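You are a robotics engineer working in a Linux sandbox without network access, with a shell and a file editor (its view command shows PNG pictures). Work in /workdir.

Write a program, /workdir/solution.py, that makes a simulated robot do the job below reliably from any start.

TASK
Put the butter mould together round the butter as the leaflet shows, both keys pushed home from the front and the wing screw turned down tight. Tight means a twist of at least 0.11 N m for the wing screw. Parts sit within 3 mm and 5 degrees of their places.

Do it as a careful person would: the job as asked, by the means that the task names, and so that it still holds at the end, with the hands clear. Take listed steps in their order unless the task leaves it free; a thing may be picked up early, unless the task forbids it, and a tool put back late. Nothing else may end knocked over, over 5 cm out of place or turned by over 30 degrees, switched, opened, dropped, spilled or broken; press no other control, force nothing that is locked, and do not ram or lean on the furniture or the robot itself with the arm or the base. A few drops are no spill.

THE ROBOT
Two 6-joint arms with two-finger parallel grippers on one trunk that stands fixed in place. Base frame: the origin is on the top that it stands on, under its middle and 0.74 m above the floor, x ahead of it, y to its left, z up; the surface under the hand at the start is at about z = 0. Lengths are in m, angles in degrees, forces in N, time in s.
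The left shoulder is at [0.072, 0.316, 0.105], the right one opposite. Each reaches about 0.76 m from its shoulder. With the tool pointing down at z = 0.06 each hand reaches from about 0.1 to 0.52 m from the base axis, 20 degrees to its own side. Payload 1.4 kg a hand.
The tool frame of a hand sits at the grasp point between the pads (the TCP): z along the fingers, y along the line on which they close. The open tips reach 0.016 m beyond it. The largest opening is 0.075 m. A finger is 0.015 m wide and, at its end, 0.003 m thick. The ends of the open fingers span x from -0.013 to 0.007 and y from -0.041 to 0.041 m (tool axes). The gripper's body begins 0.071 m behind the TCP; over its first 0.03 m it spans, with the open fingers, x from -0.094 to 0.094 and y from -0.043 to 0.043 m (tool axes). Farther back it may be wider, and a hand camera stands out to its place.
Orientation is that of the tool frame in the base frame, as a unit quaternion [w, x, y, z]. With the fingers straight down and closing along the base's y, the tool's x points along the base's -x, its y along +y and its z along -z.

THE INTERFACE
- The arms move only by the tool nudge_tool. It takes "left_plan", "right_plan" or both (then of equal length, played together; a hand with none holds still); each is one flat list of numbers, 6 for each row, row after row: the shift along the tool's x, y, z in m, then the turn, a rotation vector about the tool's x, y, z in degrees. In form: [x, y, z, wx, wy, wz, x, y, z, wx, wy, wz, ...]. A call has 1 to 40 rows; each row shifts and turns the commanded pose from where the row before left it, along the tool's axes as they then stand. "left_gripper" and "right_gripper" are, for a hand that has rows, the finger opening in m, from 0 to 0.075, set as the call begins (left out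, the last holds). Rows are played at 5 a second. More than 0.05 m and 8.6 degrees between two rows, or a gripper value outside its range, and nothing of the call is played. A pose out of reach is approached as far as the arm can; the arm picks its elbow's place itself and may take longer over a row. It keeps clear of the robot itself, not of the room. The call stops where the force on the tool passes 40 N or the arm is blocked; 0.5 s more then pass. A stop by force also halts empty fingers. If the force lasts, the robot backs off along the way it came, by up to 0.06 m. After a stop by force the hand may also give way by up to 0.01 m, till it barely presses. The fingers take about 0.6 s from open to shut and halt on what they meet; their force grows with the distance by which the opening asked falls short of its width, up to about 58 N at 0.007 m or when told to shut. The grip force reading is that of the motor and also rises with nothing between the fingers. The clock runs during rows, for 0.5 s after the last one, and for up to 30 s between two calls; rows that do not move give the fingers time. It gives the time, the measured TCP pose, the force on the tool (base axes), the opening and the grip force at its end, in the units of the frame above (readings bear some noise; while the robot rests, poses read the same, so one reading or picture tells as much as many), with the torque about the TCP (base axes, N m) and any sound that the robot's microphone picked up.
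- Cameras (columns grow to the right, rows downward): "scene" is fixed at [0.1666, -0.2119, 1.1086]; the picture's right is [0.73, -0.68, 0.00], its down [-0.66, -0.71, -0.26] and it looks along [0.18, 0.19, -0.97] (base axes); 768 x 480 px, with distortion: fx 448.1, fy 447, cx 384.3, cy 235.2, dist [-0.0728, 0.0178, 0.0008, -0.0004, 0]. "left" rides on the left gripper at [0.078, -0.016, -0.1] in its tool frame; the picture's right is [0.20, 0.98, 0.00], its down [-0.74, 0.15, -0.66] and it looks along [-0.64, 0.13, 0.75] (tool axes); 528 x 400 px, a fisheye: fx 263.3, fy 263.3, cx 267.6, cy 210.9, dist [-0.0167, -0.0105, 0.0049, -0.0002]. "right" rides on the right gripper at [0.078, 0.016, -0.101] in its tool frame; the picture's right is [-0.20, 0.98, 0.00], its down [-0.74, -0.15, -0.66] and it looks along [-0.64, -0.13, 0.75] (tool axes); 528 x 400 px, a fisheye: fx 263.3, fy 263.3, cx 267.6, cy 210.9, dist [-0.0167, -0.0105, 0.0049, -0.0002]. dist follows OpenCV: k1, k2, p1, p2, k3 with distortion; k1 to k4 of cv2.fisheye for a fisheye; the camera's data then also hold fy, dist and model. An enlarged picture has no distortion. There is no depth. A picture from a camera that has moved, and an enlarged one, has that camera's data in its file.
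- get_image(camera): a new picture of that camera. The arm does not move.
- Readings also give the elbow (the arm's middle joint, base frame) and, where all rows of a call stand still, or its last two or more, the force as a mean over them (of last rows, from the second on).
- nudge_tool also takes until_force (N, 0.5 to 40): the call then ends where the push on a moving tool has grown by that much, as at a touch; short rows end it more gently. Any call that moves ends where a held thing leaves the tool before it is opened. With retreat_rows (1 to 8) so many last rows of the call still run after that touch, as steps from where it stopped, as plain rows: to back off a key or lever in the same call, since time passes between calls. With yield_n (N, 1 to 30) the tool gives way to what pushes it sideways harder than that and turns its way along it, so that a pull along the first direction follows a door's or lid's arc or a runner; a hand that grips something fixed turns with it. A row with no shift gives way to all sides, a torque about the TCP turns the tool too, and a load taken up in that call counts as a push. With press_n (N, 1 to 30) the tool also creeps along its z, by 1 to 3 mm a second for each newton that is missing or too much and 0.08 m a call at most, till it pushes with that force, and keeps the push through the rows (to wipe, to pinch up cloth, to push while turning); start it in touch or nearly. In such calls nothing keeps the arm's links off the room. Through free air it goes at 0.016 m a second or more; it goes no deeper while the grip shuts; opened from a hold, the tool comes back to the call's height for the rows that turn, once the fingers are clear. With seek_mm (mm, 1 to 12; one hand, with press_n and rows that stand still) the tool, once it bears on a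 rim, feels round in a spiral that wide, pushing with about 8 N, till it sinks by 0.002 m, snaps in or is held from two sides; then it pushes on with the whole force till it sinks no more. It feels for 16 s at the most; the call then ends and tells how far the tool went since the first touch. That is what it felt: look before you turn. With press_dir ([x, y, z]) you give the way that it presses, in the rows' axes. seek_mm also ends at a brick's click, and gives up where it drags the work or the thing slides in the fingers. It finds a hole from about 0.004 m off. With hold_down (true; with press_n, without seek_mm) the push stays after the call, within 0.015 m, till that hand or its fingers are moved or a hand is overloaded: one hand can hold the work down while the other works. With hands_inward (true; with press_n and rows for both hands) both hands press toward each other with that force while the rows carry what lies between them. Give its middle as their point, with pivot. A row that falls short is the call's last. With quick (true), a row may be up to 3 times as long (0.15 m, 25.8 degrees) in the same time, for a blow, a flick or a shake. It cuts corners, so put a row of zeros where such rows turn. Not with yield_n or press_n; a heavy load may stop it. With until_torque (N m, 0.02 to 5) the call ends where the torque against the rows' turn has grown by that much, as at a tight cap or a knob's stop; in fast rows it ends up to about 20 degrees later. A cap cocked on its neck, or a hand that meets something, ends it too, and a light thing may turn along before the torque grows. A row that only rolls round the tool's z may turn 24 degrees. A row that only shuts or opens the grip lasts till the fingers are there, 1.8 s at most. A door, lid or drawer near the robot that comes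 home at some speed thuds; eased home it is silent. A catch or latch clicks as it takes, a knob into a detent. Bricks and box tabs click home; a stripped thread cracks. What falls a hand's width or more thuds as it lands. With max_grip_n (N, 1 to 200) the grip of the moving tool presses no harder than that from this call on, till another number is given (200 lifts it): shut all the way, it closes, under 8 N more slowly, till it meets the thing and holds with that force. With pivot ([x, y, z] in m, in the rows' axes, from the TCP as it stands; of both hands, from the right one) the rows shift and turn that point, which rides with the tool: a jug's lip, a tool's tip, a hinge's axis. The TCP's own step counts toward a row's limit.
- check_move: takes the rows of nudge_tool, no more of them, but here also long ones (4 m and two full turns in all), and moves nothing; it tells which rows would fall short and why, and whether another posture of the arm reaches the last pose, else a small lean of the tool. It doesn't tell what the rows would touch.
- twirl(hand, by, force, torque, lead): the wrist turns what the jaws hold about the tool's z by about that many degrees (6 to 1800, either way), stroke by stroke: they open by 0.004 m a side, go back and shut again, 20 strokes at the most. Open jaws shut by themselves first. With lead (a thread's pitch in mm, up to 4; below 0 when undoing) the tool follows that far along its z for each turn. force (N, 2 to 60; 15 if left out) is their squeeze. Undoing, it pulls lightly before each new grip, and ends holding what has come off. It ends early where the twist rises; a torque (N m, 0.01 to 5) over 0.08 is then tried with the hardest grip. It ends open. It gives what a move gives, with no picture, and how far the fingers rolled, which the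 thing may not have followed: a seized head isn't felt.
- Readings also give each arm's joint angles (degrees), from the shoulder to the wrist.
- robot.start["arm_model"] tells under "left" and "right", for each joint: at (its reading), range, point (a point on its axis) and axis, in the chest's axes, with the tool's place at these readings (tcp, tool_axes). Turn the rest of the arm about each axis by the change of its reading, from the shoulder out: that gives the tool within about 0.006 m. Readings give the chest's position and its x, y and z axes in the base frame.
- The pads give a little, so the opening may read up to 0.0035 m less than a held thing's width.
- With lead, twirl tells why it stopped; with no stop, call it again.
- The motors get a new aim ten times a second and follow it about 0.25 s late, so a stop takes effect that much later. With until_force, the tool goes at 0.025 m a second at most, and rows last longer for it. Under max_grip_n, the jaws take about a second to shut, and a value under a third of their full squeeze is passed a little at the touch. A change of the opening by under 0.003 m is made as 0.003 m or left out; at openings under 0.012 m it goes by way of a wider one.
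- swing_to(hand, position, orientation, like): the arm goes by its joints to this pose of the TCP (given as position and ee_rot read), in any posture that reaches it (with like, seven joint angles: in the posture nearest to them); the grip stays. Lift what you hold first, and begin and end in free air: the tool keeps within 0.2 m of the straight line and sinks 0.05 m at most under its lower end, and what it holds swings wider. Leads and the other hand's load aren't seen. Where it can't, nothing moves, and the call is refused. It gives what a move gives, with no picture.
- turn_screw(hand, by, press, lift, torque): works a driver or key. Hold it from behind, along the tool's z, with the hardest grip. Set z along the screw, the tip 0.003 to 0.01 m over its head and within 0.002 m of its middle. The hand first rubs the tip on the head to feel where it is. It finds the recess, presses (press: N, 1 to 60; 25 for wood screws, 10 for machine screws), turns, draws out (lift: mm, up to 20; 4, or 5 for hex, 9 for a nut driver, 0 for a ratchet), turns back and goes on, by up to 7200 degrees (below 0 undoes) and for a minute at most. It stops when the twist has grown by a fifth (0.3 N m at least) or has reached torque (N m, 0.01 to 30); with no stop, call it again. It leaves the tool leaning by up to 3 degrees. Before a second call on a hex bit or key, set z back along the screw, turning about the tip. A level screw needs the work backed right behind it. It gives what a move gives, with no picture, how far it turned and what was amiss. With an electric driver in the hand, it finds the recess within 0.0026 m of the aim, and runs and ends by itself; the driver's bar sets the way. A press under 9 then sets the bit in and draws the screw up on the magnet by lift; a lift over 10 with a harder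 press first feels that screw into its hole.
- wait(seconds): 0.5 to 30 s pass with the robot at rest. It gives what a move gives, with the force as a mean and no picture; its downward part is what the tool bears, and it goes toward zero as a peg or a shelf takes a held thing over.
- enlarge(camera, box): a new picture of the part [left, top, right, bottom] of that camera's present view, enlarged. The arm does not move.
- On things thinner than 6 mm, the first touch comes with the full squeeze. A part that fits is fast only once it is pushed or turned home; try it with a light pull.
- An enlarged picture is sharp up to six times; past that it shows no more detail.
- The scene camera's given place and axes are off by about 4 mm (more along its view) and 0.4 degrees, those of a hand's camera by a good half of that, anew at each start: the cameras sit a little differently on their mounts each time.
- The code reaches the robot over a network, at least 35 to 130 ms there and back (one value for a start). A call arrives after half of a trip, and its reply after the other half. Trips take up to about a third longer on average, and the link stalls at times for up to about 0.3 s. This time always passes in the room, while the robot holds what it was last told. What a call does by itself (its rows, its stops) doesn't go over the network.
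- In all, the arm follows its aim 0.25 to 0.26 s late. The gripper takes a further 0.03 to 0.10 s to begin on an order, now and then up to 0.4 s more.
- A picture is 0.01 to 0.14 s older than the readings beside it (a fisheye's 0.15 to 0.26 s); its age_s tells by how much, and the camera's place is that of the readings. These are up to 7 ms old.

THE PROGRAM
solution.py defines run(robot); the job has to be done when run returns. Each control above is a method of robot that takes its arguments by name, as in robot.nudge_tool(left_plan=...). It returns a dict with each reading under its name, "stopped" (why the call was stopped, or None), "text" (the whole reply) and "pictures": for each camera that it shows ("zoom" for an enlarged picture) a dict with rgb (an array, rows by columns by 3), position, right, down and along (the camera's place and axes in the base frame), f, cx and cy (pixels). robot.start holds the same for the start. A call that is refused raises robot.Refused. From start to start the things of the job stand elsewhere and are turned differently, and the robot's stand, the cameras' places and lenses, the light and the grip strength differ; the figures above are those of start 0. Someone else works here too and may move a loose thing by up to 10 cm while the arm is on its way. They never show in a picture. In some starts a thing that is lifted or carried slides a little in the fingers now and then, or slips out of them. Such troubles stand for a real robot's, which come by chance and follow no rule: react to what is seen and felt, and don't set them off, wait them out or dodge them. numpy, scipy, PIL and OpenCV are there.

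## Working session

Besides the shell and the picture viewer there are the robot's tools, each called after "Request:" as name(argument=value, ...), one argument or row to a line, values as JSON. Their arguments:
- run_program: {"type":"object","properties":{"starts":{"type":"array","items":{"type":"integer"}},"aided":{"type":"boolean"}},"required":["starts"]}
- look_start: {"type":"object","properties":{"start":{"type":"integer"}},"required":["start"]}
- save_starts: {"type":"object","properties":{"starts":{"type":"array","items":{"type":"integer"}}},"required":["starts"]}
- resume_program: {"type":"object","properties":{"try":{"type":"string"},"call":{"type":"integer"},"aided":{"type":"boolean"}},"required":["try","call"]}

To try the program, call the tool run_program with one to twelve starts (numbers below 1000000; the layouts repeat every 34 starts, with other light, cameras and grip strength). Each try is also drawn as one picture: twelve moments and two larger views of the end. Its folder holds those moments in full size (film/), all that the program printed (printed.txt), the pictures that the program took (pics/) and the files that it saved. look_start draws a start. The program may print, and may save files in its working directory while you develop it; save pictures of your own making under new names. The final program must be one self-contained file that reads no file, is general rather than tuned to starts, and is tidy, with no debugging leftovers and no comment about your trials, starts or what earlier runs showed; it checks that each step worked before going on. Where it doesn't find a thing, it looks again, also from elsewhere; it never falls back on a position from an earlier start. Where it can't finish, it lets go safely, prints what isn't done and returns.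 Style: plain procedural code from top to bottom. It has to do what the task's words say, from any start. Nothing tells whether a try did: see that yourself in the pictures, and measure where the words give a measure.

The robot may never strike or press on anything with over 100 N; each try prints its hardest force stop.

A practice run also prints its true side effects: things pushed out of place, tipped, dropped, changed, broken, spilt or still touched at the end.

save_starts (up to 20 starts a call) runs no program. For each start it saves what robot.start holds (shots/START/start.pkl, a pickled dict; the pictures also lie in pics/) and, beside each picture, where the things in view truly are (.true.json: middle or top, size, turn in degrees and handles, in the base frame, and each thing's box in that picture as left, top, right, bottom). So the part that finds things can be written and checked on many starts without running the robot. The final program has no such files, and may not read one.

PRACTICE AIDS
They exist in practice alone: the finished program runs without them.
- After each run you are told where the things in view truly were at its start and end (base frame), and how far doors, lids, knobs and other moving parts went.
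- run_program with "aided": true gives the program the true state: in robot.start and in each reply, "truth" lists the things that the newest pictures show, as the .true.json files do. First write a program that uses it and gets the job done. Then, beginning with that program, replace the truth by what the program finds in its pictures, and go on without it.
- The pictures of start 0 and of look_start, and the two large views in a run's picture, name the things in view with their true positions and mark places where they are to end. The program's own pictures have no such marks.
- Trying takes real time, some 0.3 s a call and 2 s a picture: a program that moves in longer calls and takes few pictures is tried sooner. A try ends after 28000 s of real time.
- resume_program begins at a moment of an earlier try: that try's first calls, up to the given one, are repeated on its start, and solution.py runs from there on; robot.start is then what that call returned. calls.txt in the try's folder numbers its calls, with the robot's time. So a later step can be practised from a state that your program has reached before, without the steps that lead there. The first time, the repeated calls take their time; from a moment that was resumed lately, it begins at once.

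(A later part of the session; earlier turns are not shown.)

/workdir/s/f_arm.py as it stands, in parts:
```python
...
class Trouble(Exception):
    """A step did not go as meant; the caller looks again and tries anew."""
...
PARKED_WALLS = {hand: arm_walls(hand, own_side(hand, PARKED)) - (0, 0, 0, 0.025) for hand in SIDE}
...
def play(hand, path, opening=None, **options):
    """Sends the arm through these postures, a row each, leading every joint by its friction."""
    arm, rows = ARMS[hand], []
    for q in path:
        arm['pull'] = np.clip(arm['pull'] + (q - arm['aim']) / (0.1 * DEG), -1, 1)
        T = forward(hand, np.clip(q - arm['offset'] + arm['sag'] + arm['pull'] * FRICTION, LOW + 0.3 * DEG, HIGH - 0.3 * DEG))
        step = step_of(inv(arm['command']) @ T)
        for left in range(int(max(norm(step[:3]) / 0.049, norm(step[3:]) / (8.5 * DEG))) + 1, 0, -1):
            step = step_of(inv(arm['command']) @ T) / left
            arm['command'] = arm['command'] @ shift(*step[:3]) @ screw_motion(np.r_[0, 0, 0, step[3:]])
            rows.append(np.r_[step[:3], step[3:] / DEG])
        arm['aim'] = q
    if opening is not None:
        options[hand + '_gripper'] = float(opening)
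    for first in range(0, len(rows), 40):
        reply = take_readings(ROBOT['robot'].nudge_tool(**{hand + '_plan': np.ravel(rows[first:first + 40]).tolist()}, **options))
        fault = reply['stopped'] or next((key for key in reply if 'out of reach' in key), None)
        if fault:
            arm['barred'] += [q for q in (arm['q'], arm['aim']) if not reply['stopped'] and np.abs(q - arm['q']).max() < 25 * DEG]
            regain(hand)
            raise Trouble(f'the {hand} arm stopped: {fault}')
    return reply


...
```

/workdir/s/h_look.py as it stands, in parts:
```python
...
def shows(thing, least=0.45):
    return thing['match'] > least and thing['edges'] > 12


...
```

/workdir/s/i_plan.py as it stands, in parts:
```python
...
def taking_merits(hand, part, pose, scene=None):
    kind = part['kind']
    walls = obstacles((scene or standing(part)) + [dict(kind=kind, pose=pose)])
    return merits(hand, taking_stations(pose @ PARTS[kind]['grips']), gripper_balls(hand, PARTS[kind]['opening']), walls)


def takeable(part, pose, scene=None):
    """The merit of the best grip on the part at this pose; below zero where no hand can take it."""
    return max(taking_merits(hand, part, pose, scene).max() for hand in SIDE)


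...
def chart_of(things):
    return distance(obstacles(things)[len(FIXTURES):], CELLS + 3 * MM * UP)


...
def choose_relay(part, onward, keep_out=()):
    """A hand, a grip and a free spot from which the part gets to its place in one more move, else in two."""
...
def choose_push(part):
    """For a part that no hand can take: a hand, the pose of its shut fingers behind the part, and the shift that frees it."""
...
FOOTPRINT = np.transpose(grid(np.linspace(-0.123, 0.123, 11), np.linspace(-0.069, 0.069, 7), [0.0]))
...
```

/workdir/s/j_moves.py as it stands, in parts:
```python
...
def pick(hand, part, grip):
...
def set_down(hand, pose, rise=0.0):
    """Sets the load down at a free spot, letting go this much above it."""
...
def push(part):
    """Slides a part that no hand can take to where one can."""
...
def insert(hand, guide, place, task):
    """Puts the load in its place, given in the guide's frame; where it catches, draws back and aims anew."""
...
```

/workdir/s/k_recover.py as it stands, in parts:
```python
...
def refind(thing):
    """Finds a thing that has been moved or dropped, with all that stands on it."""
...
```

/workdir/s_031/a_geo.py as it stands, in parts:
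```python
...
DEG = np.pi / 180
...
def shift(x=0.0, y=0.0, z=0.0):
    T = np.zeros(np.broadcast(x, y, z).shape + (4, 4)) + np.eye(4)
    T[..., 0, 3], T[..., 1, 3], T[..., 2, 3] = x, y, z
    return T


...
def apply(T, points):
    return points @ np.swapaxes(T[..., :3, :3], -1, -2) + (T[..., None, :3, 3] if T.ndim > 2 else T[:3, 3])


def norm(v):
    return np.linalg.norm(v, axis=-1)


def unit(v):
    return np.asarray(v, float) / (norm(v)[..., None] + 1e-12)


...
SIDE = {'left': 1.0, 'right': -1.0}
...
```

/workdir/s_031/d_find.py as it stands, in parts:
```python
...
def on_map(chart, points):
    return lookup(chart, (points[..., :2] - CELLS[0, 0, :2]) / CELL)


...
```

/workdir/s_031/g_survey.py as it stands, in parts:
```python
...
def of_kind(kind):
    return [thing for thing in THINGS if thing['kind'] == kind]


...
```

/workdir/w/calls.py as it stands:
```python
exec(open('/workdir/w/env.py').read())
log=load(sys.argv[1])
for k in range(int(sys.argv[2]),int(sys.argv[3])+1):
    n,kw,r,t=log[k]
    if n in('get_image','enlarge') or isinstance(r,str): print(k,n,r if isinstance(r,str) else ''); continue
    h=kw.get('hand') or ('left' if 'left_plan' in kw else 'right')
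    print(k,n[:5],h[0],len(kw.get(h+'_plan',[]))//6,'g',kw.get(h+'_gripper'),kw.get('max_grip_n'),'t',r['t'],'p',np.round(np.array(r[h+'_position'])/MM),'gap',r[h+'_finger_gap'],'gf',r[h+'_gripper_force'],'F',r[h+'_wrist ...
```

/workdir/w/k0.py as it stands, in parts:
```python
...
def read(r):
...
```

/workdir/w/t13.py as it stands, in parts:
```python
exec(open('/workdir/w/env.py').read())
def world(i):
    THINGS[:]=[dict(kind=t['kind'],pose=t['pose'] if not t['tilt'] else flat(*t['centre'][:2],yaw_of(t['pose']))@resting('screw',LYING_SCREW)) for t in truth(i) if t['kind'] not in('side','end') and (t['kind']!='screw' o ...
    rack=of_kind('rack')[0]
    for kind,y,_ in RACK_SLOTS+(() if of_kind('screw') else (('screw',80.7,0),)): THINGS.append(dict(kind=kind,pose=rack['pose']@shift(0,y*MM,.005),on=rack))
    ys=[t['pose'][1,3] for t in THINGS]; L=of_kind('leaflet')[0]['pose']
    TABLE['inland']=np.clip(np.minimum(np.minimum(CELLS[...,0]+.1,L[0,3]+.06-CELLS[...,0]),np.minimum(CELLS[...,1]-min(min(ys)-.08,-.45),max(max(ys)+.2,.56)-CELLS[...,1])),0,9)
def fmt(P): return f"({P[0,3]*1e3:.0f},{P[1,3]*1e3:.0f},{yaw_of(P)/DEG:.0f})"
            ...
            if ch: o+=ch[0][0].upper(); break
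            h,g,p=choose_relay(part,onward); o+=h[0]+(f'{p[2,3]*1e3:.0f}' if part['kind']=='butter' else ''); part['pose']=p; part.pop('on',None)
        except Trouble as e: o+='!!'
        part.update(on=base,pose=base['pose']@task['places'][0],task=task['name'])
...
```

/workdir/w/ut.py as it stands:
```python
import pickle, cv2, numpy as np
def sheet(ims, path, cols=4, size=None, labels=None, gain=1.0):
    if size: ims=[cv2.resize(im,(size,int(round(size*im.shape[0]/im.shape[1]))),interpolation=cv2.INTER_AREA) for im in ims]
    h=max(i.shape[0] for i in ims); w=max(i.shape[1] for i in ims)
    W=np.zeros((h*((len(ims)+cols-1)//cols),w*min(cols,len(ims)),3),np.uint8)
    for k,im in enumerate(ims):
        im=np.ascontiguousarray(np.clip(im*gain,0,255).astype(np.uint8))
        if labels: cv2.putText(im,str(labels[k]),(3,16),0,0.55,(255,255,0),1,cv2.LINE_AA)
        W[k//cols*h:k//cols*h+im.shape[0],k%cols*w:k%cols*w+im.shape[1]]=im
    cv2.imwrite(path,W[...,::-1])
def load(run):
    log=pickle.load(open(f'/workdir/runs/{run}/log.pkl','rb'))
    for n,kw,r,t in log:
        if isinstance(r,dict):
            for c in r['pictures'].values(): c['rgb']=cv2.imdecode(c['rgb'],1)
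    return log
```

```bash
cd /workdir && python3 - <<'E'
import sys; sys.path.insert(0,'w'); from ed import ed
ed('h_look',"np.arange(0, 180, 15) * DEG)).get","np.arange(-90, 90, 15) * DEG)).get")
ed('k_recover',"shows(part, 0.6)","shows(part, 0.55)")
E
./mk; export OMP_NUM_THREADS=1; (python3 w/t13.py 0 1 2 3 4 5 6 7 8 9 10 11 > w/o1.txt 2>&1 &  python3 w/t13.py 12 13 14 15 16 17 18 19 20 21 22 23 > w/o2.txt 2>&1; wait); cat w/o1.txt w/o2.txt
```

```text
0 (442,229,38)->(362,249,58) n5 legs[np.int32(2)] 8s | pat:L but:l44L sid:L sid:L end:L end:L pre:rL bar:L key:L key:L scr:L 9s
1 (418,166,-81)->(298,186,-71) n7 legs[np.int32(3)] 6s | pat:L but:l44L sid:L sid:L end:L end:L pre:R bar:lL key:L key:rL scr:L 7s
2 (439,104,-88)->(299,124,-98) n8 legs[np.int32(3)] 5s  move bar| pat:L but:r44L sid:L sid:L end:L end:L pre:L bar:L key:R key:rL scr:L 6s
3 (427,103,-163)->(267,163,107) n10 legs[np.int32(4)] 3s | pat:rL but:r5L sid:L sid:L end:L end:L pre:R bar:L key:L key:R scr:L 3s
4 (408,111,-89)->(308,131,-49) n6 legs[np.int32(3)] 3s | pat:R but:r5L sid:L sid:L end:L end:L pre:L bar:L key:rR key:R scr:L 4s
5 (406,105,-103)->(266,105,-23) n15 legs[np.int32(3)] 2s  move bar| pat:R but:R sid:L sid:L end:L end:L pre:R bar:L key:!! key:rR scr:L 3s
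6 (423,238,91)->(323,278,31) n8 legs[np.int32(6)] 4s  move bar| pat:L but:L sid:L sid:L end:L end:L pre:L bar:L key:lL key:rL scr:L 5s
7 (388,151,90)->(328,171,90) n4 legs[np.int32(6)] 6s | pat:L but:r44L sid:L sid:L end:L end:L pre:R bar:L key:L key:rL scr:L 7s
8 (420,253,-99)->(340,253,-69) n5 legs[np.int32(7)] 5s  move bar| pat:rL but:L sid:L sid:L end:L end:L pre:L bar:L key:L key:L scr:L 6s
9 (443,208,-87)->(303,208,-77) n8 legs[np.int32(3)] 5s  move bar| pat:rL but:l5L sid:L sid:L end:L end:L pre:R bar:L key:L key:L scr:L 6s
10 (239,51,71)->(199,51,111) n5 legs[np.int32(10)] 4s | pat:R but:R sid:L sid:L end:L end:L pre:R bar:L key:!! key:R scr:L 4s
11 (370,297,-94)->(290,257,-64) n7 legs[np.int32(7)] 5s  move bar| pat:L but:l5L sid:L sid:L end:L end:L pre:L bar:L key:L key:L scr:L 6s
12 (399,36,91)->(299,136,81) n6 legs[np.int32(6)] 5s | pat:rL but:r44L sid:L sid:L end:L end:L pre:L bar:L key:rL key:R scr:L 6s
13 (477,284,-16)->(357,244,-76) n7 legs[np.int32(3)] 5s | pat:rL but:r5L sid:L sid:L end:L end:L pre:L bar:L key:lL key:L scr:L 6s
14 (464,195,20)->(324,195,20) n8 legs[np.int32(2)] 4s  move bar| pat:rL but:l44L sid:L sid:L end:L end:L pre:R bar:L key:rL key:rR scr:L 6s
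15 (445,181,-95)->(325,201,-55) n8 legs[np.int32(3)] 5s  move bar| pat:L but:l44L sid:L sid:L end:L end:L pre:rL bar:L key:L key:rL scr:L 7s
16 (385,250,-92)->(365,250,-122) n4 legs[np.int32(7)] 7s | pat:L but:l5L sid:L sid:L end:L end:L pre:L bar:lL key:L key:rL scr:L 8s
17 (393,189,87)->(333,209,97) n4 legs[np.int32(6)] 5s | pat:L but:L sid:L sid:L end:L end:L pre:L bar:lL key:L key:rL scr:L 5s
18 (497,334,-2)->(317,274,28) n10 legs[np.int32(2)] 6s  move bar| pat:L but:L sid:L sid:L end:L end:L pre:L bar:L key:rL key:rL scr:lR 8s
19 (461,206,5)->(341,186,-55) n7 legs[np.int32(3)] 5s | pat:rL but:r44L sid:L sid:L end:L end:L pre:R bar:L key:rR key:L scr:L 6s
20 (446,222,177)->(306,262,137) n8 legs[np.int32(5)] 3s  move pattern| pat:L but:L sid:L sid:L end:L end:L pre:L bar:L key:rL key:rL scr:L 4s
21 (425,203,179)->(225,83,-91) n11 legs[np.int32(7)] 5s | pat:lL but:L sid:L sid:L end:L end:L pre:L bar:L key:R scr:L 6s
22 (517,242,1)->(277,202,11) n13 legs[np.int32(2)] 4s  move bar| pat:!! but:l44L sid:L sid:L end:L end:L pre:L bar:rL key:L key:L scr:lR 5s
23 (426,-151,89)->(306,-151,89) n8 legs[np.int32(10)] 2s  move bar| pat:R but:R sid:L sid:L end:R end:R pre:R bar:L key:R key:R scr:L 3s
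```

```bash
cd /workdir && python3 - <<'E'
s=open('w/t13.py').read()
s=s.replace("""            h,g,p=choose_relay(part,onward); o+=h[0]""","""            if takeable(part,part['pose'])<0 and part['kind']!='butter' and 'on' not in part:
                h,T,wy=choose_push(part); o+=f'({h[0]}push{norm(wy)*1e3:.0f} {fmt(part["pose"])})'; part['pose']=shift(*wy-0.012*unit(wy))@part['pose']; continue
            h,g,p=choose_relay(part,onward); o+=h[0]""").replace("except Trouble as e: o+='!!'","except Trouble as e: o+='!!'+fmt(part['pose'])+str(e)")
open('w/t13.py','w').write(s)
E
python3 w/t13.py 5 10 22
```

```text
5 (406,105,-103)->(266,105,-23) n15 legs[np.int32(3)] 2s  move bar| pat:R but:R sid:L sid:L end:L end:L pre:R bar:L key:(rpush42 (207,-224,-75))rR key:rR scr:L 4s
10 (239,51,71)->(199,51,111) n5 legs[np.int32(10)] 4s | pat:R but:R sid:L sid:L end:L end:L pre:R bar:L key:(lpush42 (144,-233,9))rL key:R scr:L 5s
22 (517,242,1)->(277,202,11) n13 legs[np.int32(2)] 4s  move bar| pat:!!(187,233,-52)no hand can reach the pattern but:l44L sid:L sid:L end:L end:L pre:L bar:rL key:L key:L scr:lR 6s
```

```bash
cd /workdir && grep -E "pick|drag|set_down|TROUBLE|push" runs/031_start22/trace.txt | head; grep -E "pick.*key|TROUBLE|push" runs/031_start10/trace.txt | tail -8;  cat > w/t43.py <<'E'
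import sys; sys.argv=sys.argv[:1]; exec(open('w/t13.py').read())
P0={h:PARKED_WALLS[h]+(0,0,0,.025) for h in SIDE}
for m in (-.2,0,.01,.025):
  for h in SIDE: PARKED_WALLS[h]=P0[h]-(0,0,0,m)
  world(22); p=of_kind('pattern')[0]; o=[(h,round(taking_merits(h,p,p['pose']).max(),2)) for h in SIDE]
  world(10); o+=[[(h,round(taking_merits(h,p,p['pose']).max(),2)) for h in SIDE] for p in of_kind('key')]; print(m,o)
E
python3 w/t43.py | sed 's/np.float64//g'; grep -o "would meet[^.]*\.\|out of reach[^.]*\." -h runs/031_start10/trace.txt | head -3; python3 - <<'E'
exec(open('/workdir/w/env.py').read())
L=load('031_start10')
for i,(n,kw,r,t) in enumerate(L):
    if isinstance(r,dict) and any('out of reach' in k for k in r): print(i,r['text'][:420].replace('\n',' | '), r['left_joint angles'], r['right_joint angles']); break
E
```

```text
  38 pick right bar (233.0,98.4,0.0,15.4) grip [ 0.  0. 18.] tilt 0 lean 0
  54 set_down (310.0,-275.0,0.0,0.0)
  63 pick right pattern (173.4,240.7,0.0,129.3) grip [ 0.  0. 18.] tilt -35 lean 0
  85 set_down (235.0,-425.0,0.0,0.0)
  94 drag left (502.8,255.0,0.0,2.0) -> (242.8,155.0,0.0,42.0)
 122 drag left (262.9,182.4,0.0,45.1) -> (242.9,162.4,0.0,45.1)
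 142 drag right (255.8,172.4,0.0,45.4) -> (235.8,152.4,0.0,45.4)
 164 pick right pattern (235.0,-425.0,0.0,0.0) grip [ 0.  0. 18.] tilt 0 lean 0
 183 set_down (160.0,-50.0,0.0,120.0)
 192 pick left pattern (160.0,-50.0,0.0,120.0) grip [35.  0. 20.] tilt 15 lean 0
 675 TROUBLE play the left arm stopped: left hand out of reach, approached as far as the arm can
 677 pick left key (143.5,-234.0,0.0,10.6) grip [  0. -18.  22.] tilt -34 lean -12
 680 TROUBLE play the left arm stopped: left hand out of reach, approached as far as the arm can
 682 pick left key (143.5,-234.0,0.0,10.6) grip [  0. -18.  22.] tilt -34 lean -12
 700 TROUBLE play the left arm stopped: left hand out of reach, approached as far as the arm can
 703 TROUBLE play the left arm stopped: stopped in row 4 (left hand): the arm was blocked (arm near the other arm); the commanded pose is now the measured one
 705 push key (141.6,-230.0,0.0,10.8)
 708 TROUBLE play the left arm stopped: left hand out of reach, approached as far as the arm can
-0.2 [('left', (-1.0)), ('right', (2.45)), [('left', (2.64)), ('right', (-1.0))], [('left', (-1.0)), ('right', (2.75))]]
0 [('left', (-1.0)), ('right', (2.45)), [('left', (-1.0)), ('right', (-1.0))], [('left', (-1.0)), ('right', (2.75))]]
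0.01 [('left', (-1.0)), ('right', (2.45)), [('left', (-1.0)), ('right', (-1.0))], [('left', (-1.0)), ('right', (2.75))]]
0.025 [('left', (-1.0)), ('right', (-1.0)), [('left', (-1.0)), ('right', (-1.0))], [('left', (-1.0)), ('right', (2.75))]]
671 t: 801.5 | left_position: [0.1462, -0.2625, 0.0755] | left_ee_rot: [0.214, 0.626, 0.727, -0.183] | left_wrist_force: [2.2, -14.4, 2.2] | left_wrist_torque: [0.07, 0.05, -0.05] | left_finger_gap: 0.036 | left_gripper_force: 0.1 | left_joint angles: [81.3, 51.1, 0.0, 45.7, 50.4, 89.9, -0.2] | left_elbow: [0.094, 0.077, 0.271] | left hand out of reach, approached as far as the arm can: row 1 (row 1: the arm would meet the other arm; shor [81.3, 51.1, 0.0, 45.7, 50.4, 89.9, -0.2] [-25.5, -30.2, 0.0, 99.3, 81.6, 90.0, -0.7]
```

```bash
cd /workdir && python3 - <<'E'
import sys; sys.path.insert(0,'w'); from ed import ed
ed('f_arm',"- (0, 0, 0, 0.025) for hand","- (0, 0, 0, 0.01) for hand")
ed('i_plan','''    """For a part that no hand can take: a hand, the pose of its shut fingers behind the part, and the shift that frees it."""''',
'''    """For a part that no hand can take: a hand, the pose of its shut fingers behind the part, and the shift that frees it; or None."""''',
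'''    if not options:
        raise Trouble(f"no hand can reach the {part['kind']}")
    return max(options, key=lambda option: option[0])[1:]
''','''    return max(options, key=lambda option: option[0])[1:] if options else None
''',
'''        if (shut_in or on_map(chart_of([part]), apply(poses, FOOTPRINT)).min() < 0.012) and takeable(part, part['pose']) > 0:
''','''        touched = on_map(chart_of([part]), apply(poses, FOOTPRINT)).min() < 0.012
        if (shut_in or touched) and (takeable(part, part['pose']) > 0 or choose_push(part)):
''')
ed('j_moves','''def relay(part, onward, keep_out=()):
    hand, grip, pose = choose_relay(part, onward, keep_out)
    pick(hand, part, grip)
    set_down(hand, pose)


''','',
'''    hand, T, way = choose_push(part)
''','''    choice = choose_push(part)
    if not choice:
        raise Trouble(f"no hand can reach the {part['kind']}")
    hand, T, way = choice
''',
'''    refind(part)
''','''    refind(part)


def relay(part, onward, keep_out=()):
    """Brings a part to a spot from which it gets to its place more easily."""
    if takeable(part, part['pose']) < 0 and part['kind'] != 'butter' and 'on' not in part:
        return push(part)
    hand, grip, pose = choose_relay(part, onward, keep_out)
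    pick(hand, part, grip)
    set_down(hand, pose)
''',
'''        if takeable(part, part['pose']) < 0 and part['kind'] != 'butter' and 'on' not in part:
            push(part)
        else:
            relay(part, onward)
''','''        relay(part, onward)
''')
E
./mk; python3 w/t13.py 22
rm -rf s_036; cp -r s s_036
```

```text
22 (517,242,1)->(277,202,11) n13 legs[np.int32(2)] 5s  move pattern move bar| pat:rL but:l44L sid:L sid:L end:L end:L pre:L bar:L key:L key:L scr:lR 7s
```

Request:
run_program(
  starts=[7,8,10,11,17,18,21,22,12,14,15,16],
)

```text
start 7: the program ran to its end; ended at 1575 s after 1363 calls; force stops 0; side effects: none; picture: runs/036_start7/film.png
truly, at the start (base frame, m): mould base middle [0.388, 0.151, 0.078], turned 90.0 degrees; pattern block middle [0.389, -0.073, 0.006], turned -134.0 degrees; block of butter middle [0.482, -0.06, 0.021], turned -97.0 degrees; pressing block middle [0.452, -0.23, 0.017], turned 105.0 degrees; long side middle [0.45, 0.434, 0.037], turned -92.0 degrees; end board middle [0.37, 0.437, 0.033], turned -92.0 degrees; wooden key middle [0.281, -0.076, 0.009], turned -84.0 degrees; long side middle [0.49, 0.432, 0.037], turned -92.0 degrees; end board middle [0.41, 0.435, 0.033], turned -92.0 degrees; wooden key middle [0.392, -0.367, 0.009], turned 130.0 degrees; bridge bar middle [0.176, 0.122, 0.008], turned -109.0 degrees; wing screw middle [0.532, 0.431, 0.032], turned -92.0 degrees; drying block middle [0.451, 0.434, 0.01], turned -92.0 degrees; butter slab middle [0.482, -0.06, 0.003], turned -97.0 degrees; leaflet middle [0.681, -0.088, 0.133], turned -97.0 degrees
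truly, at the end (base frame, m): mould base middle [0.193, -0.028, 0.078], turned 61.0 degrees; pattern block middle [0.193, -0.027, 0.038], turned 60.0 degrees; pressing block middle [0.194, -0.027, 0.093], turned -119.0 degrees; long side middle [0.166, -0.012, 0.056], turned 61.0 degrees; end board middle [0.221, 0.021, 0.06], turned 151.0 degrees; wooden key middle [0.244, 0.059, 0.142], turned 60.0 degrees; long side middle [0.221, -0.043, 0.056], turned -119.0 degrees; end board middle [0.166, -0.075, 0.06], turned 151.0 degrees; wooden key middle [0.145, -0.115, 0.142], turned 61.0 degrees; bridge bar middle [0.194, -0.027, 0.125], turned 60.0 degrees; wing screw middle [0.194, -0.027, 0.138], turned 144.0 degrees; drying block middle [0.45, 0.434, 0.01], turned -92.0 degrees
calls 1364 real s 2613 cpu 124

start 8: the program ran to its end; ended at 1584 s after 1505 calls; force stops 0; side effects: none; picture: runs/036_start8/film.png
truly, at the start (base frame, m): mould base middle [0.42, 0.253, 0.078], turned -99.0 degrees; pattern block middle [0.524, -0.011, 0.006], turned -115.0 degrees; block of butter middle [0.393, -0.004, 0.021], turned -68.0 degrees; pressing block middle [0.623, 0.211, 0.017], turned 6.0 degrees; long side middle [0.391, 0.543, 0.037], turned -120.0 degrees; end board middle [0.322, 0.583, 0.033], turned -120.0 degrees; wooden key middle [0.367, -0.18, 0.009], turned 161.0 degrees; long side middle [0.426, 0.523, 0.037], turned -120.0 degrees; end board middle [0.357, 0.563, 0.033], turned -120.0 degrees; wooden key middle [0.362, -0.25, 0.009], turned -172.0 degrees; bridge bar middle [0.256, 0.266, 0.008], turned -81.0 degrees; wing screw middle [0.463, 0.502, 0.032], turned -120.0 degrees; drying block middle [0.393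, 0.542, 0.01], turned -120.0 degrees; butter slab middle [0.393, -0.004, 0.003], turned -68.0 degrees; leaflet middle [0.717, -0.087, 0.133], turned -91.0 degrees
truly, at the end (base frame, m): mould base middle [0.315, 0.272, 0.078], turned -53.0 degrees; pressing block middle [0.316, 0.271, 0.093], turned -53.0 degrees; long side middle [0.341, 0.291, 0.056], turned 127.0 degrees; end board middle [0.348, 0.228, 0.06], turned -143.0 degrees; wooden key middle [0.255, 0.352, 0.142], turned -53.0 degrees; long side middle [0.29, 0.253, 0.056], turned 127.0 degrees; end board middle [0.282, 0.317, 0.06], turned -143.0 degrees; wooden key middle [0.374, 0.191, 0.142], turned -54.0 degrees; bridge bar middle [0.315, 0.272, 0.125], turned 127.0 degrees; wing screw middle [0.315, 0.272, 0.138], turned -90.0 degrees; drying block middle [0.393, 0.542, 0.01], turned -120.0 degrees
calls 1506 real s 3081 cpu 116

start 10: the program ran to its end; ended at 187 s after 118 calls; force stops 0; side effects: none; picture: runs/036_start10/film.png
truly, at the start (base frame, m): mould base middle [0.239, 0.051, 0.078], turned 71.0 degrees; pattern block middle [0.268, -0.186, 0.006], turned 158.0 degrees; block of butter middle [0.423, -0.122, 0.021], turned -86.0 degrees; pressing block middle [0.41, -0.328, 0.017], turned 92.0 degrees; long side middle [0.371, 0.363, 0.037], turned -109.0 degrees; end board middle [0.296, 0.39, 0.033], turned -109.0 degrees; wooden key middle [0.144, -0.233, 0.009], turned 9.0 degrees; long side middle [0.409, 0.35, 0.037], turned -109.0 degrees; end board middle [0.333, 0.377, 0.033], turned -109.0 degrees; wooden key middle [0.209, -0.361, 0.009], turned 150.0 degrees; bridge bar middle [0.522, 0.051, 0.008], turned 95.0 degrees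; wing screw middle [0.393, 0.168, 0.013], turned -19.0 degrees; drying block middle [0.372, 0.363, 0.01], turned -109.0 degrees; butter slab middle [0.423, -0.122, 0.003], turned -86.0 degrees; leaflet middle [0.703, -0.256, 0.133], turned -93.0 degrees
truly, at the end (base frame, m): mould base middle [0.239, 0.051, 0.078], turned 71.0 degrees; pattern block middle [0.268, -0.186, 0.006], turned 158.0 degrees; block of butter middle [0.423, -0.122, 0.021], turned -86.0 degrees; pressing block middle [0.41, -0.328, 0.017], turned 92.0 degrees; long side middle [0.371, 0.363, 0.037], turned -109.0 degrees; end board middle [0.296, 0.39, 0.033], turned -109.0 degrees; wooden key middle [0.144, -0.233, 0.009], turned 9.0 degrees; long side middle [0.409, 0.35, 0.037], turned -109.0 degrees; end board middle [0.333, 0.377, 0.033], turned -109.0 degrees; wooden key middle [0.209, -0.361, 0.009], turned 150.0 degrees; bridge bar middle [0.522, 0.051, 0.008], turned 95.0 degrees; drying block middle [0.372, 0.363, 0.01], turned -109.0 degrees; butter slab middle [0.423, -0.122, 0.003], turned -86.0 degrees
Stopped because the left arm stopped: left hand out of reach, approached as far as the arm can. Not done: pattern block, butter, back side, front side, first end board, second end board, pressing block, bridge bar, first key, second key, wing screw, tightening the wing screw.
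calls 119 real s 260 cpu 44

start 11: the program ran to its end; ended at 1120 s after 969 calls; force stops 0; side effects: none; picture: runs/036_start11/film.png
truly, at the start (base frame, m): mould base middle [0.37, 0.297, 0.078], turned -94.0 degrees; pattern block middle [0.177, -0.155, 0.006], turned 23.0 degrees; block of butter middle [0.434, 0.01, 0.021], turned -22.0 degrees; pressing block middle [0.52, 0.31, 0.017], turned 167.0 degrees; long side middle [0.311, 0.549, 0.037], turned -90.0 degrees; end board middle [0.231, 0.549, 0.033], turned -90.0 degrees; wooden key middle [0.302, 0.051, 0.009], turned -71.0 degrees; long side middle [0.351, 0.549, 0.037], turned -90.0 degrees; end board middle [0.271, 0.549, 0.033], turned -90.0 degrees; wooden key middle [0.173, -0.019, 0.009], turned 122.0 degrees; bridge bar middle [0.195, 0.271, 0.008], turned 75.0 degrees; wing screw middle [0.393, 0.549, 0.032], turned -90.0 degrees; drying block middle [0.313, 0.549, 0.01], turned -90.0 degrees; butter slab middle [0.416, 0.034, 0.003], turned -101.0 degrees; leaflet middle [0.629, 0.008, 0.133], turned -98.0 degrees
truly, at the end (base frame, m): mould base middle [0.357, 0.285, 0.078], turned -86.0 degrees; pressing block middle [0.356, 0.284, 0.093], turned 94.0 degrees; end board middle [0.361, 0.229, 0.06], turned -175.0 degrees; wooden key middle [0.363, 0.186, 0.142], turned -86.0 degrees; long side middle [0.325, 0.282, 0.056], turned 94.0 degrees; end board middle [0.353, 0.339, 0.06], turned -176.0 degrees; wooden key middle [0.348, 0.385, 0.142], turned -85.0 degrees; bridge bar middle [0.357, 0.285, 0.125], turned 94.0 degrees; wing screw middle [0.357, 0.285, 0.138], turned -86.0 degrees; drying block middle [0.312, 0.549, 0.01], turned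 -90.0 degrees
calls 970 real s 2004 cpu 70

start 17: the program ran to its end; ended at 1141 s after 955 calls; force stops 0; side effects: none; picture: runs/036_start17/film.png
truly, at the start (base frame, m): mould base middle [0.393, 0.189, 0.078], turned 87.0 degrees; pattern block middle [0.194, 0.049, 0.006], turned -66.0 degrees; block of butter middle [0.397, -0.047, 0.021], turned 44.0 degrees; pressing block middle [0.495, -0.008, 0.017], turned 84.0 degrees; long side middle [0.368, 0.475, 0.037], turned -85.0 degrees; end board middle [0.288, 0.468, 0.033], turned -85.0 degrees; wooden key middle [0.222, -0.07, 0.009], turned -63.0 degrees; long side middle [0.407, 0.478, 0.037], turned -85.0 degrees; end board middle [0.328, 0.471, 0.033], turned -85.0 degrees; wooden key middle [0.286, -0.232, 0.009], turned -121.0 degrees; bridge bar middle [0.171, 0.244, 0.008], turned 92.0 degrees; wing screw middle [0.476, 0.551, 0.027], turned 175.0 degrees; drying block middle [0.369, 0.475, 0.01], turned -85.0 degrees; butter slab middle [0.38, -0.037, 0.003], turned -91.0 degrees; leaflet middle [0.656, -0.001, 0.133], turned -95.0 degrees
truly, at the end (base frame, m): mould base middle [0.362, 0.21, 0.078], turned 99.0 degrees; pressing block middle [0.361, 0.209, 0.093], turned 99.0 degrees; long side middle [0.33, 0.205, 0.056], turned 99.0 degrees; end board middle [0.353, 0.265, 0.06], turned -171.0 degrees; wooden key middle [0.348, 0.31, 0.142], turned 98.0 degrees; end board middle [0.37, 0.156, 0.06], turned -171.0 degrees; wooden key middle [0.378, 0.112, 0.142], turned 98.0 degrees; bridge bar middle [0.362, 0.211, 0.125], turned -81.0 degrees; wing screw middle [0.362, 0.211, 0.138], turned 70.0 degrees; drying block middle [0.369, 0.475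, 0.01], turned -85.0 degrees; butter slab middle [0.38, -0.037, 0.003], turned -91.0 degrees
calls 956 real s 1952 cpu 68

start 18: the program ran to its end; ended at 2178 s after 1756 calls; force stops 0; side effects: none; picture: runs/036_start18/film.png
truly, at the start (base frame, m): mould base middle [0.497, 0.334, 0.078], turned -2.0 degrees; pattern block middle [0.214, 0.036, 0.006], turned 109.0 degrees; block of butter middle [0.377, 0.047, 0.021], turned -80.0 degrees; pressing block middle [0.405, -0.109, 0.017], turned -173.0 degrees; long side middle [0.292, 0.525, 0.037], turned -87.0 degrees; end board middle [0.212, 0.521, 0.033], turned -87.0 degrees; wooden key middle [0.255, -0.058, 0.009], turned -96.0 degrees; long side middle [0.332, 0.526, 0.037], turned -87.0 degrees; end board middle [0.252, 0.523, 0.033], turned -87.0 degrees; wooden key middle [0.289, -0.211, 0.009], turned 54.0 degrees; bridge bar middle [0.204, 0.261, 0.008], turned 118.0 degrees; wing screw middle [0.405, 0.195, 0.013], turned 47.0 degrees; butter slab middle [0.377, 0.047, 0.003], turned -80.0 degrees; leaflet middle [0.585, -0.083, 0.133], turned -94.0 degrees; drying block middle [0.293, 0.525, 0.01], turned -87.0 degrees
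truly, at the end (base frame, m): mould base middle [0.376, 0.302, 0.078], turned 27.0 degrees; pressing block middle [0.376, 0.299, 0.093], turned -153.0 degrees; end board middle [0.425, 0.326, 0.06], turned 117.0 degrees; wooden key middle [0.468, 0.339, 0.142], turned 28.0 degrees; long side middle [0.391, 0.272, 0.056], turned -153.0 degrees; end board middle [0.327, 0.276, 0.06], turned 117.0 degrees; wooden key middle [0.287, 0.256, 0.142], turned 26.0 degrees; bridge bar middle [0.375, 0.302, 0.125], turned -153.0 degrees; wing screw middle [0.375, 0.302, 0.143], turned -49.0 degrees; drying block middle [0.293, 0.525, 0.01], turned -87.0 degrees; butter slab middle [0.377, 0.047, 0.003], turned -80.0 degrees
Stopped because the wing screw does not get tight. Not done: tightening the wing screw.
calls 1757 real s 3181 cpu 142

start 21: the program ran to its end; ended at 1171 s after 1058 calls; force stops 0; side effects: none; picture: runs/036_start21/film.png
truly, at the start (base frame, m): mould base middle [0.425, 0.203, 0.078], turned 179.0 degrees; pattern block middle [0.19, 0.315, 0.006], turned -120.0 degrees; block of butter middle [0.405, 0.015, 0.021], turned -90.0 degrees; pressing block middle [0.532, 0.065, 0.017], turned -144.0 degrees; long side middle [0.352, 0.549, 0.037], turned -107.0 degrees; end board middle [0.275, 0.573, 0.033], turned -107.0 degrees; long side middle [0.39, 0.537, 0.037], turned -107.0 degrees; end board middle [0.314, 0.561, 0.033], turned -107.0 degrees; wooden key middle [0.336, -0.151, 0.009], turned 103.0 degrees; bridge bar middle [0.561, 0.374, 0.008], turned 178.0 degrees; wing screw middle [0.43, 0.524, 0.032], turned -107.0 degrees; drying block middle [0.353, 0.548, 0.01], turned -107.0 degrees; butter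 slab middle [0.405, 0.015, 0.003], turned -90.0 degrees; leaflet middle [0.716, -0.063, 0.133], turned -89.0 degrees
truly, at the end (base frame, m): mould base middle [0.259, 0.166, 0.078], turned -150.0 degrees; pressing block middle [0.258, 0.166, 0.093], turned -151.0 degrees; long side middle [0.274, 0.139, 0.056], turned -150.0 degrees; end board middle [0.211, 0.139, 0.06], turned 120.0 degrees; wooden key middle [0.171, 0.12, 0.142], turned -151.0 degrees; long side middle [0.243, 0.194, 0.056], turned -150.0 degrees; end board middle [0.306, 0.193, 0.06], turned 120.0 degrees; wooden key middle [0.346, 0.216, 0.142], turned -151.0 degrees; bridge bar middle [0.26, 0.167, 0.125], turned -151.0 degrees; wing screw middle [0.26, 0.167, 0.138], turned -121.0 degrees; drying block middle [0.353, 0.548, 0.01], turned -107.0 degrees
calls 1059 real s 2133 cpu 77

start 22: the program ran to its end; ended at 854 s after 505 calls; force stops 0; side effects: none; picture: runs/036_start22/film.png
truly, at the start (base frame, m): mould base middle [0.517, 0.242, 0.078], turned 1.0 degrees; pattern block middle [0.187, 0.233, 0.006], turned -52.0 degrees; block of butter middle [0.396, -0.098, 0.021], turned -87.0 degrees; pressing block middle [0.539, 0.063, 0.017], turned 92.0 degrees; long side middle [0.311, 0.429, 0.037], turned -89.0 degrees; end board middle [0.231, 0.428, 0.033], turned -89.0 degrees; wooden key middle [0.262, -0.031, 0.009], turned 132.0 degrees; long side middle [0.351, 0.43, 0.037], turned -89.0 degrees; end board middle [0.271, 0.429, 0.033], turned -89.0 degrees; wooden key middle [0.22, -0.166, 0.009], turned 83.0 degrees; bridge bar middle [0.245, 0.09, 0.008], turned -166.0 degrees; wing screw middle [0.442, 0.103, 0.013], turned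 110.0 degrees; drying block middle [0.312, 0.429, 0.01], turned -89.0 degrees; butter slab middle [0.396, -0.098, 0.003], turned -87.0 degrees; leaflet middle [0.708, -0.159, 0.133], turned -90.0 degrees
truly, at the end (base frame, m): mould base middle [0.26, 0.121, 0.078], turned 24.0 degrees; pattern block middle [0.26, 0.12, 0.038], turned 24.0 degrees; block of butter middle [0.26, 0.124, 0.06], turned -51.0 degrees; pressing block middle [0.539, 0.063, 0.017], turned 92.0 degrees; long side middle [0.311, 0.429, 0.037], turned -89.0 degrees; end board middle [0.231, 0.428, 0.033], turned -89.0 degrees; wooden key middle [0.262, -0.031, 0.009], turned 132.0 degrees; long side middle [0.351, 0.43, 0.037], turned -89.0 degrees; end board middle [0.271, 0.429, 0.033], turned -89.0 degrees; wooden key middle [0.22, -0.166, 0.009], turned 83.0 degrees; bridge bar middle [0.325, -0.281, 0.008], turned 179.0 degrees; wing screw middle [0.45, 0.041, 0.013], turned -60.0 degrees; drying block middle [0.312, 0.429, 0.01], turned -89.0 degrees; butter slab middle [0.395, -0.098, 0.003], turned -87.0 degrees
Stopped because the butter cannot be found. Not done: butter, back side, front side, first end board, second end board, pressing block, bridge bar, first key, second key, wing screw, tightening the wing screw.
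calls 506 real s 909 cpu 61

start 12: the program ran to its end; ended at 1076 s after 966 calls; force stops 0; side effects: none; picture: runs/036_start12/film.png
truly, at the start (base frame, m): mould base middle [0.399, 0.036, 0.078], turned 91.0 degrees; pattern block middle [0.434, -0.342, 0.006], turned -40.0 degrees; block of butter middle [0.431, -0.185, 0.021], turned -93.0 degrees; pressing block middle [0.137, -0.192, 0.017], turned 77.0 degrees; long side middle [0.479, 0.364, 0.037], turned -120.0 degrees; end board middle [0.41, 0.405, 0.033], turned -120.0 degrees; wooden key middle [0.299, -0.128, 0.009], turned -70.0 degrees; long side middle [0.513, 0.344, 0.037], turned -120.0 degrees; end board middle [0.444, 0.384, 0.033], turned -120.0 degrees; wooden key middle [0.339, -0.227, 0.009], turned 115.0 degrees; bridge bar middle [0.142, 0.073, 0.008], turned -110.0 degrees; wing screw middle [0.549, 0.323, 0.032], turned -120.0 degrees; butter slab middle [0.431, -0.185, 0.003], turned -93.0 degrees; drying block middle [0.48, 0.364, 0.01], turned -120.0 degrees; leaflet middle [0.639, -0.249, 0.133], turned -94.0 degrees
truly, at the end (base frame, m): mould base middle [0.333, 0.114, 0.078], turned 82.0 degrees; pressing block middle [0.333, 0.114, 0.093], turned -98.0 degrees; long side middle [0.301, 0.118, 0.056], turned 82.0 degrees; end board middle [0.341, 0.168, 0.06], turned 172.0 degrees; wooden key middle [0.349, 0.212, 0.142], turned 82.0 degrees; end board middle [0.326, 0.058, 0.06], turned 172.0 degrees; wooden key middle [0.321, 0.015, 0.142], turned 82.0 degrees; bridge bar middle [0.333, 0.114, 0.125], turned -98.0 degrees; wing screw middle [0.333, 0.114, 0.138], turned -136.0 degrees; drying block middle [0.479, 0.364,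 0.01], turned -120.0 degrees; butter slab middle [0.431, -0.185, 0.003], turned -93.0 degrees
calls 967 real s 1871 cpu 66

start 14: the program ran to its end; ended at 2196 s after 1722 calls; force stops 0; side effects: none; picture: runs/036_start14/film.png
truly, at the start (base frame, m): mould base middle [0.464, 0.195, 0.078], turned 20.0 degrees; pattern block middle [0.274, -0.072, 0.006], turned -87.0 degrees; block of butter middle [0.408, -0.049, 0.021], turned -100.0 degrees; pressing block middle [0.414, -0.252, 0.017], turned -153.0 degrees; long side middle [0.343, 0.457, 0.037], turned -99.0 degrees; end board middle [0.264, 0.469, 0.033], turned -99.0 degrees; wooden key middle [0.276, -0.199, 0.009], turned 161.0 degrees; long side middle [0.383, 0.451, 0.037], turned -99.0 degrees; end board middle [0.304, 0.463, 0.033], turned -99.0 degrees; wooden key middle [0.342, -0.335, 0.009], turned 63.0 degrees; bridge bar middle [0.19, 0.1, 0.008], turned 43.0 degrees; wing screw middle [0.424, 0.445, 0.032], turned -99.0 degrees; drying block middle [0.345, 0.457, 0.01], turned -99.0 degrees; leaflet middle [0.625, -0.229, 0.133], turned -99.0 degrees; butter slab middle [0.408, -0.049, 0.003], turned -100.0 degrees
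truly, at the end (base frame, m): mould base middle [0.307, 0.173, 0.078], turned -69.0 degrees; pressing block middle [0.305, 0.172, 0.093], turned -68.0 degrees; end board middle [0.327, 0.121, 0.06], turned -158.0 degrees; wooden key middle [0.341, 0.078, 0.142], turned -66.0 degrees; long side middle [0.277, 0.16, 0.056], turned 112.0 degrees; end board middle [0.286, 0.223, 0.06], turned -158.0 degrees; wooden key middle [0.267, 0.264, 0.142], turned -67.0 degrees; bridge bar middle [0.307, 0.172, 0.125], turned 112.0 degrees; wing screw middle [0.307, 0.172, 0.138], turned -128.0 degrees; drying block middle [0.344, 0.457, 0.01], turned -99.0 degrees; butter slab middle [0.408, -0.049, 0.003], turned -100.0 degrees
Stopped because the wing screw does not get tight. Not done: tightening the wing screw.
calls 1723 real s 3314 cpu 149

start 15: the program ran to its end; ended at 853 s after 523 calls; force stops 0; side effects: none; picture: runs/036_start15/film.png
truly, at the start (base frame, m): mould base middle [0.445, 0.181, 0.078], turned -95.0 degrees; pattern block middle [0.231, 0.005, 0.006], turned -111.0 degrees; block of butter middle [0.405, -0.085, 0.021], turned -90.0 degrees; pressing block middle [0.509, -0.141, 0.017], turned 5.0 degrees; long side middle [0.434, 0.45, 0.037], turned -106.0 degrees; end board middle [0.357, 0.471, 0.033], turned -106.0 degrees; wooden key middle [0.237, -0.1, 0.009], turned 75.0 degrees; long side middle [0.473, 0.439, 0.037], turned -106.0 degrees; end board middle [0.396, 0.46, 0.033], turned -106.0 degrees; wooden key middle [0.354, -0.224, 0.009], turned -106.0 degrees; bridge bar middle [0.174, 0.17, 0.008], turned -171.0 degrees; wing screw middle [0.513, 0.427, 0.032], turned -106.0 degrees; drying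 block middle [0.436, 0.449, 0.01], turned -106.0 degrees; butter slab middle [0.405, -0.085, 0.003], turned -90.0 degrees; leaflet middle [0.686, -0.17, 0.133], turned -87.0 degrees
truly, at the end (base frame, m): mould base middle [0.288, 0.213, 0.078], turned 22.0 degrees; pattern block middle [0.288, 0.213, 0.038], turned 22.0 degrees; block of butter middle [0.287, 0.213, 0.06], turned 22.0 degrees; pressing block middle [0.509, -0.141, 0.017], turned 5.0 degrees; long side middle [0.411, 0.434, 0.042], turned -106.0 degrees; end board middle [0.357, 0.471, 0.033], turned -106.0 degrees; long side middle [0.473, 0.439, 0.037], turned -106.0 degrees; end board middle [0.392, 0.462, 0.033], turned -106.0 degrees; wooden key middle [0.354, -0.224, 0.009], turned -106.0 degrees; bridge bar middle [0.188, 0.478, 0.008], turned -87.0 degrees; wing screw middle [0.513, 0.427, 0.032], turned -106.0 degrees; drying block middle [0.436, 0.449, 0.01], turned -106.0 degrees; butter slab middle [0.405, -0.085, 0.003], turned -90.0 degrees
Stopped because the side cannot be found. Not done: back side, front side, first end board, second end board, pressing block, bridge bar, first key, second key, wing screw, tightening the wing screw.
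calls 524 real s 919 cpu 61

start 16: the program ran to its end; ended at 293 s after 182 calls; force stops 0; side effects: none; picture: runs/036_start16/film.png
truly, at the start (base frame, m): mould base middle [0.385, 0.25, 0.078], turned -92.0 degrees; pattern block middle [0.193, -0.026, 0.006], turned -122.0 degrees; block of butter middle [0.454, 0.031, 0.021], turned -61.0 degrees; pressing block middle [0.434, -0.139, 0.017], turned 131.0 degrees; long side middle [0.433, 0.53, 0.037], turned -121.0 degrees; end board middle [0.364, 0.571, 0.033], turned -121.0 degrees; wooden key middle [0.319, -0.073, 0.009], turned -162.0 degrees; long side middle [0.468, 0.51, 0.037], turned -121.0 degrees; end board middle [0.399, 0.551, 0.033], turned -121.0 degrees; wooden key middle [0.316, -0.188, 0.009], turned 34.0 degrees; bridge bar middle [0.197, 0.279, 0.008], turned -98.0 degrees; wing screw middle [0.504, 0.489, 0.032], turned -121.0 degrees; drying block middle [0.435, 0.53, 0.01], turned -121.0 degrees; leaflet middle [0.678, -0.122, 0.133], turned -98.0 degrees; butter slab middle [0.454, 0.031, 0.003], turned -61.0 degrees
truly, at the end (base frame, m): 
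Stopped because the pattern is not where it was. Not done: pattern block, butter, back side, front side, first end board, second end board, pressing block, bridge bar, first key, second key, wing screw, tightening the wing screw.
calls 183 real s 330 cpu 36
```

```bash
cd /workdir && for s in 10 16; do echo == $s; grep -v "^ *[0-9]* *look\|mount\|again" runs/036_start$s/trace.txt | cut -c1-330 | head -24; done; grep "look" runs/036_start16/trace.txt | tail -8
```

```text
== 10
  38 lettering 0.189
  38 survey leaflet(706.0,-255.0,0.0,-91.0)0.00 base(237.7,52.3,0.0,71.9)0.78 rack(365.9,366.4,0.0,-108.7)0.83 bar(520.9,57.5,0.0,95.5)0.84 butter(425.3,-117.7,5.0,95.8)0.73 pattern(271.0,-183.8,0.0,158.3)0.82 press(414.9,-323.7,0.0,-87.7)0.77 end(288.7,392.4,5.0,-108.7)0.00 end(326.6,379.6,5.0,-108.7)0.00 side(364.6,366.8,5.0,-
  38 STEP pattern block
  38 push key (146.8,-233.6,0.0,8.8)
  58 TROUBLE play the left arm stopped: left hand out of reach, approached as far as the arm can
  58 STEP recover
  60 STEP pattern block+
  60 push key (141.7,-231.7,0.0,11.0)
  78 TROUBLE play the left arm stopped: left hand out of reach, approached as far as the arm can
  78 STEP recover+
  80 STEP pattern block++
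  80 push key (139.9,-231.6,0.0,10.9)
  83 TROUBLE play the left arm stopped: left hand out of reach, approached as far as the arm can
  83 STEP recover++
  85 STEP pattern block+++
  85 push key (139.9,-231.6,0.0,10.9)
  88 TROUBLE play the left arm stopped: left hand out of reach, approached as far as the arm can
  88 STEP recover+++
  90 STEP pattern block++++
  90 push key (139.9,-231.6,0.0,10.9)
 105 TROUBLE play the left arm stopped: left hand out of reach, approached as far as the arm can
 105 STEP recover++++
 108 TROUBLE play the left arm stopped: left hand out of reach, approached as far as the arm can
 108 STEP recover+++++
== 16
  38 lettering -0.172
  38 survey leaflet(666.0,-120.0,0.0,-99.0)0.00 base(370.9,251.3,0.0,-91.6)0.84 rack(420.0,530.8,0.0,-120.8)0.81 bar(181.6,279.3,0.0,-98.5)0.91 butter(440.5,30.8,5.0,119.3)0.76 pattern(178.5,-26.4,0.0,57.8)0.88 press(420.3,-140.5,0.0,131.1)0.85 end(350.1,572.4,5.0,-120.8)0.00 end(384.4,552.0,5.0,-120.8)0.00 side(418.9,531.5,5.0,
  38 STEP pattern block
  38 drag left (370.9,251.3,0.0,-91.6) -> (350.9,251.3,0.0,-121.6)
  52   gap 23.8
  60   base at (348.8,255.7,0.0,-120.2)
  60 pick left pattern (178.5,-26.4,0.0,57.8) grip [35.  0. 20.] tilt 15 lean 0
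  72   gap 51.3
  76 insert pattern block
  78 STOPPED stopped in row 5 (left hand): the held thing left the tool; the commanded pose is now the measured one
  79 TROUBLE play the left arm stopped: stopped in row 5 (left hand): the held thing left the tool; the commanded pose is now the measured one
  79 STEP recover
  80 found_at_home False
  80 search pattern
  88   found ('(315.5,-12.0,0.0,65.0)', np.float64(0.88)) 2
  88 STEP pattern block+
  88 pick left pattern (315.5,-12.0,0.0,65.0) grip [-35.   0.  20.] tilt 15 lean 0
  98 TROUBLE pick the pattern is not where it was
  98 STEP recover+
 100 found_at_home False
 100 search pattern
 108   found ('(316.6,-13.2,0.0,-115.2)', np.float64(0.85)) 2
 108 STEP pattern block++
 108 pick left pattern (316.6,-13.2,0.0,-115.2) grip [-35.   0.  20.] tilt 15 lean 0
  67   look l pattern m0.94/1735 w0.91 shift [ 0.4 -1.3 -0.2]
  70   look l pattern m0.94/1738 w0.91 shift [0.8 0.1 0.1]
  76   look l | load m0.93/1687 slip [ 1.  -0.4  0.2] [ 0.  -0.1  0.4]
  98   look l pattern m0.26/1644 w0.23 shift [  6.6  -0.5 -19.1]
 118   look l pattern m0.26/1700 w0.23 shift [ 18.1  -3.1 -23. ]
 138   look l pattern m0.29/1628 w0.25 shift [  5.9  -1.1 -17.3]
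 158   look l pattern m0.28/1670 w0.21 shift [ 11.2  -2.  -16.6]
 178   look l pattern m0.19/1743 w0.19 shift [  5.9   0.7 -17.5]
```

```bash
cd /workdir && cat w/show2.py; python3 w/show2.py 036_start16:70 036_start16:76 036_start16:98b; python3 w/calls.py 036_start16 76 79 | cut -c1-600
```

```text
exec(open('/workdir/w/env.py').read())
ims=[]; lab=[]; last=None
for a in sys.argv[1:]:
    run,c=a.split(':'); both=c.endswith('b'); c=c.rstrip('b')
    if run!=last: replay(run); last=run
    x=shown(int(c),both); ims+=x; lab+=[a]*len(x)
sheet(ims,'/workdir/w/a.png',min(len(ims),3 if len(ims) in(3,5,6,9) else 2 if len(ims)<5 else 4),None if len(ims)<5 else 396,lab)
76 enlarge 
77 swing l 0 g None None t 117.8 p [198.  -9.  80.] gap 0.0513 gf 54.9 F [-0.1, 0.6, -3.0] 
78 nudge l 39 g None None t 119.9 p [212.  -2. 217.] gap 0.0 gf 29.5 F [0.6, -0.2, 0.6] left joints allow a turn about the tool's z of=[80.0, -160.0] stopped in row 5 (left hand)=the held thing left the tool; the commanded pose is now the measured one stopped in row 5 (left hand): the held thing left the tool; the comman
79 swing l 0 g None None t 120.6 p [212.  -1. 217.] gap 0.0 gf 29.5 F [0.1, -3.9, 2.1] 
```

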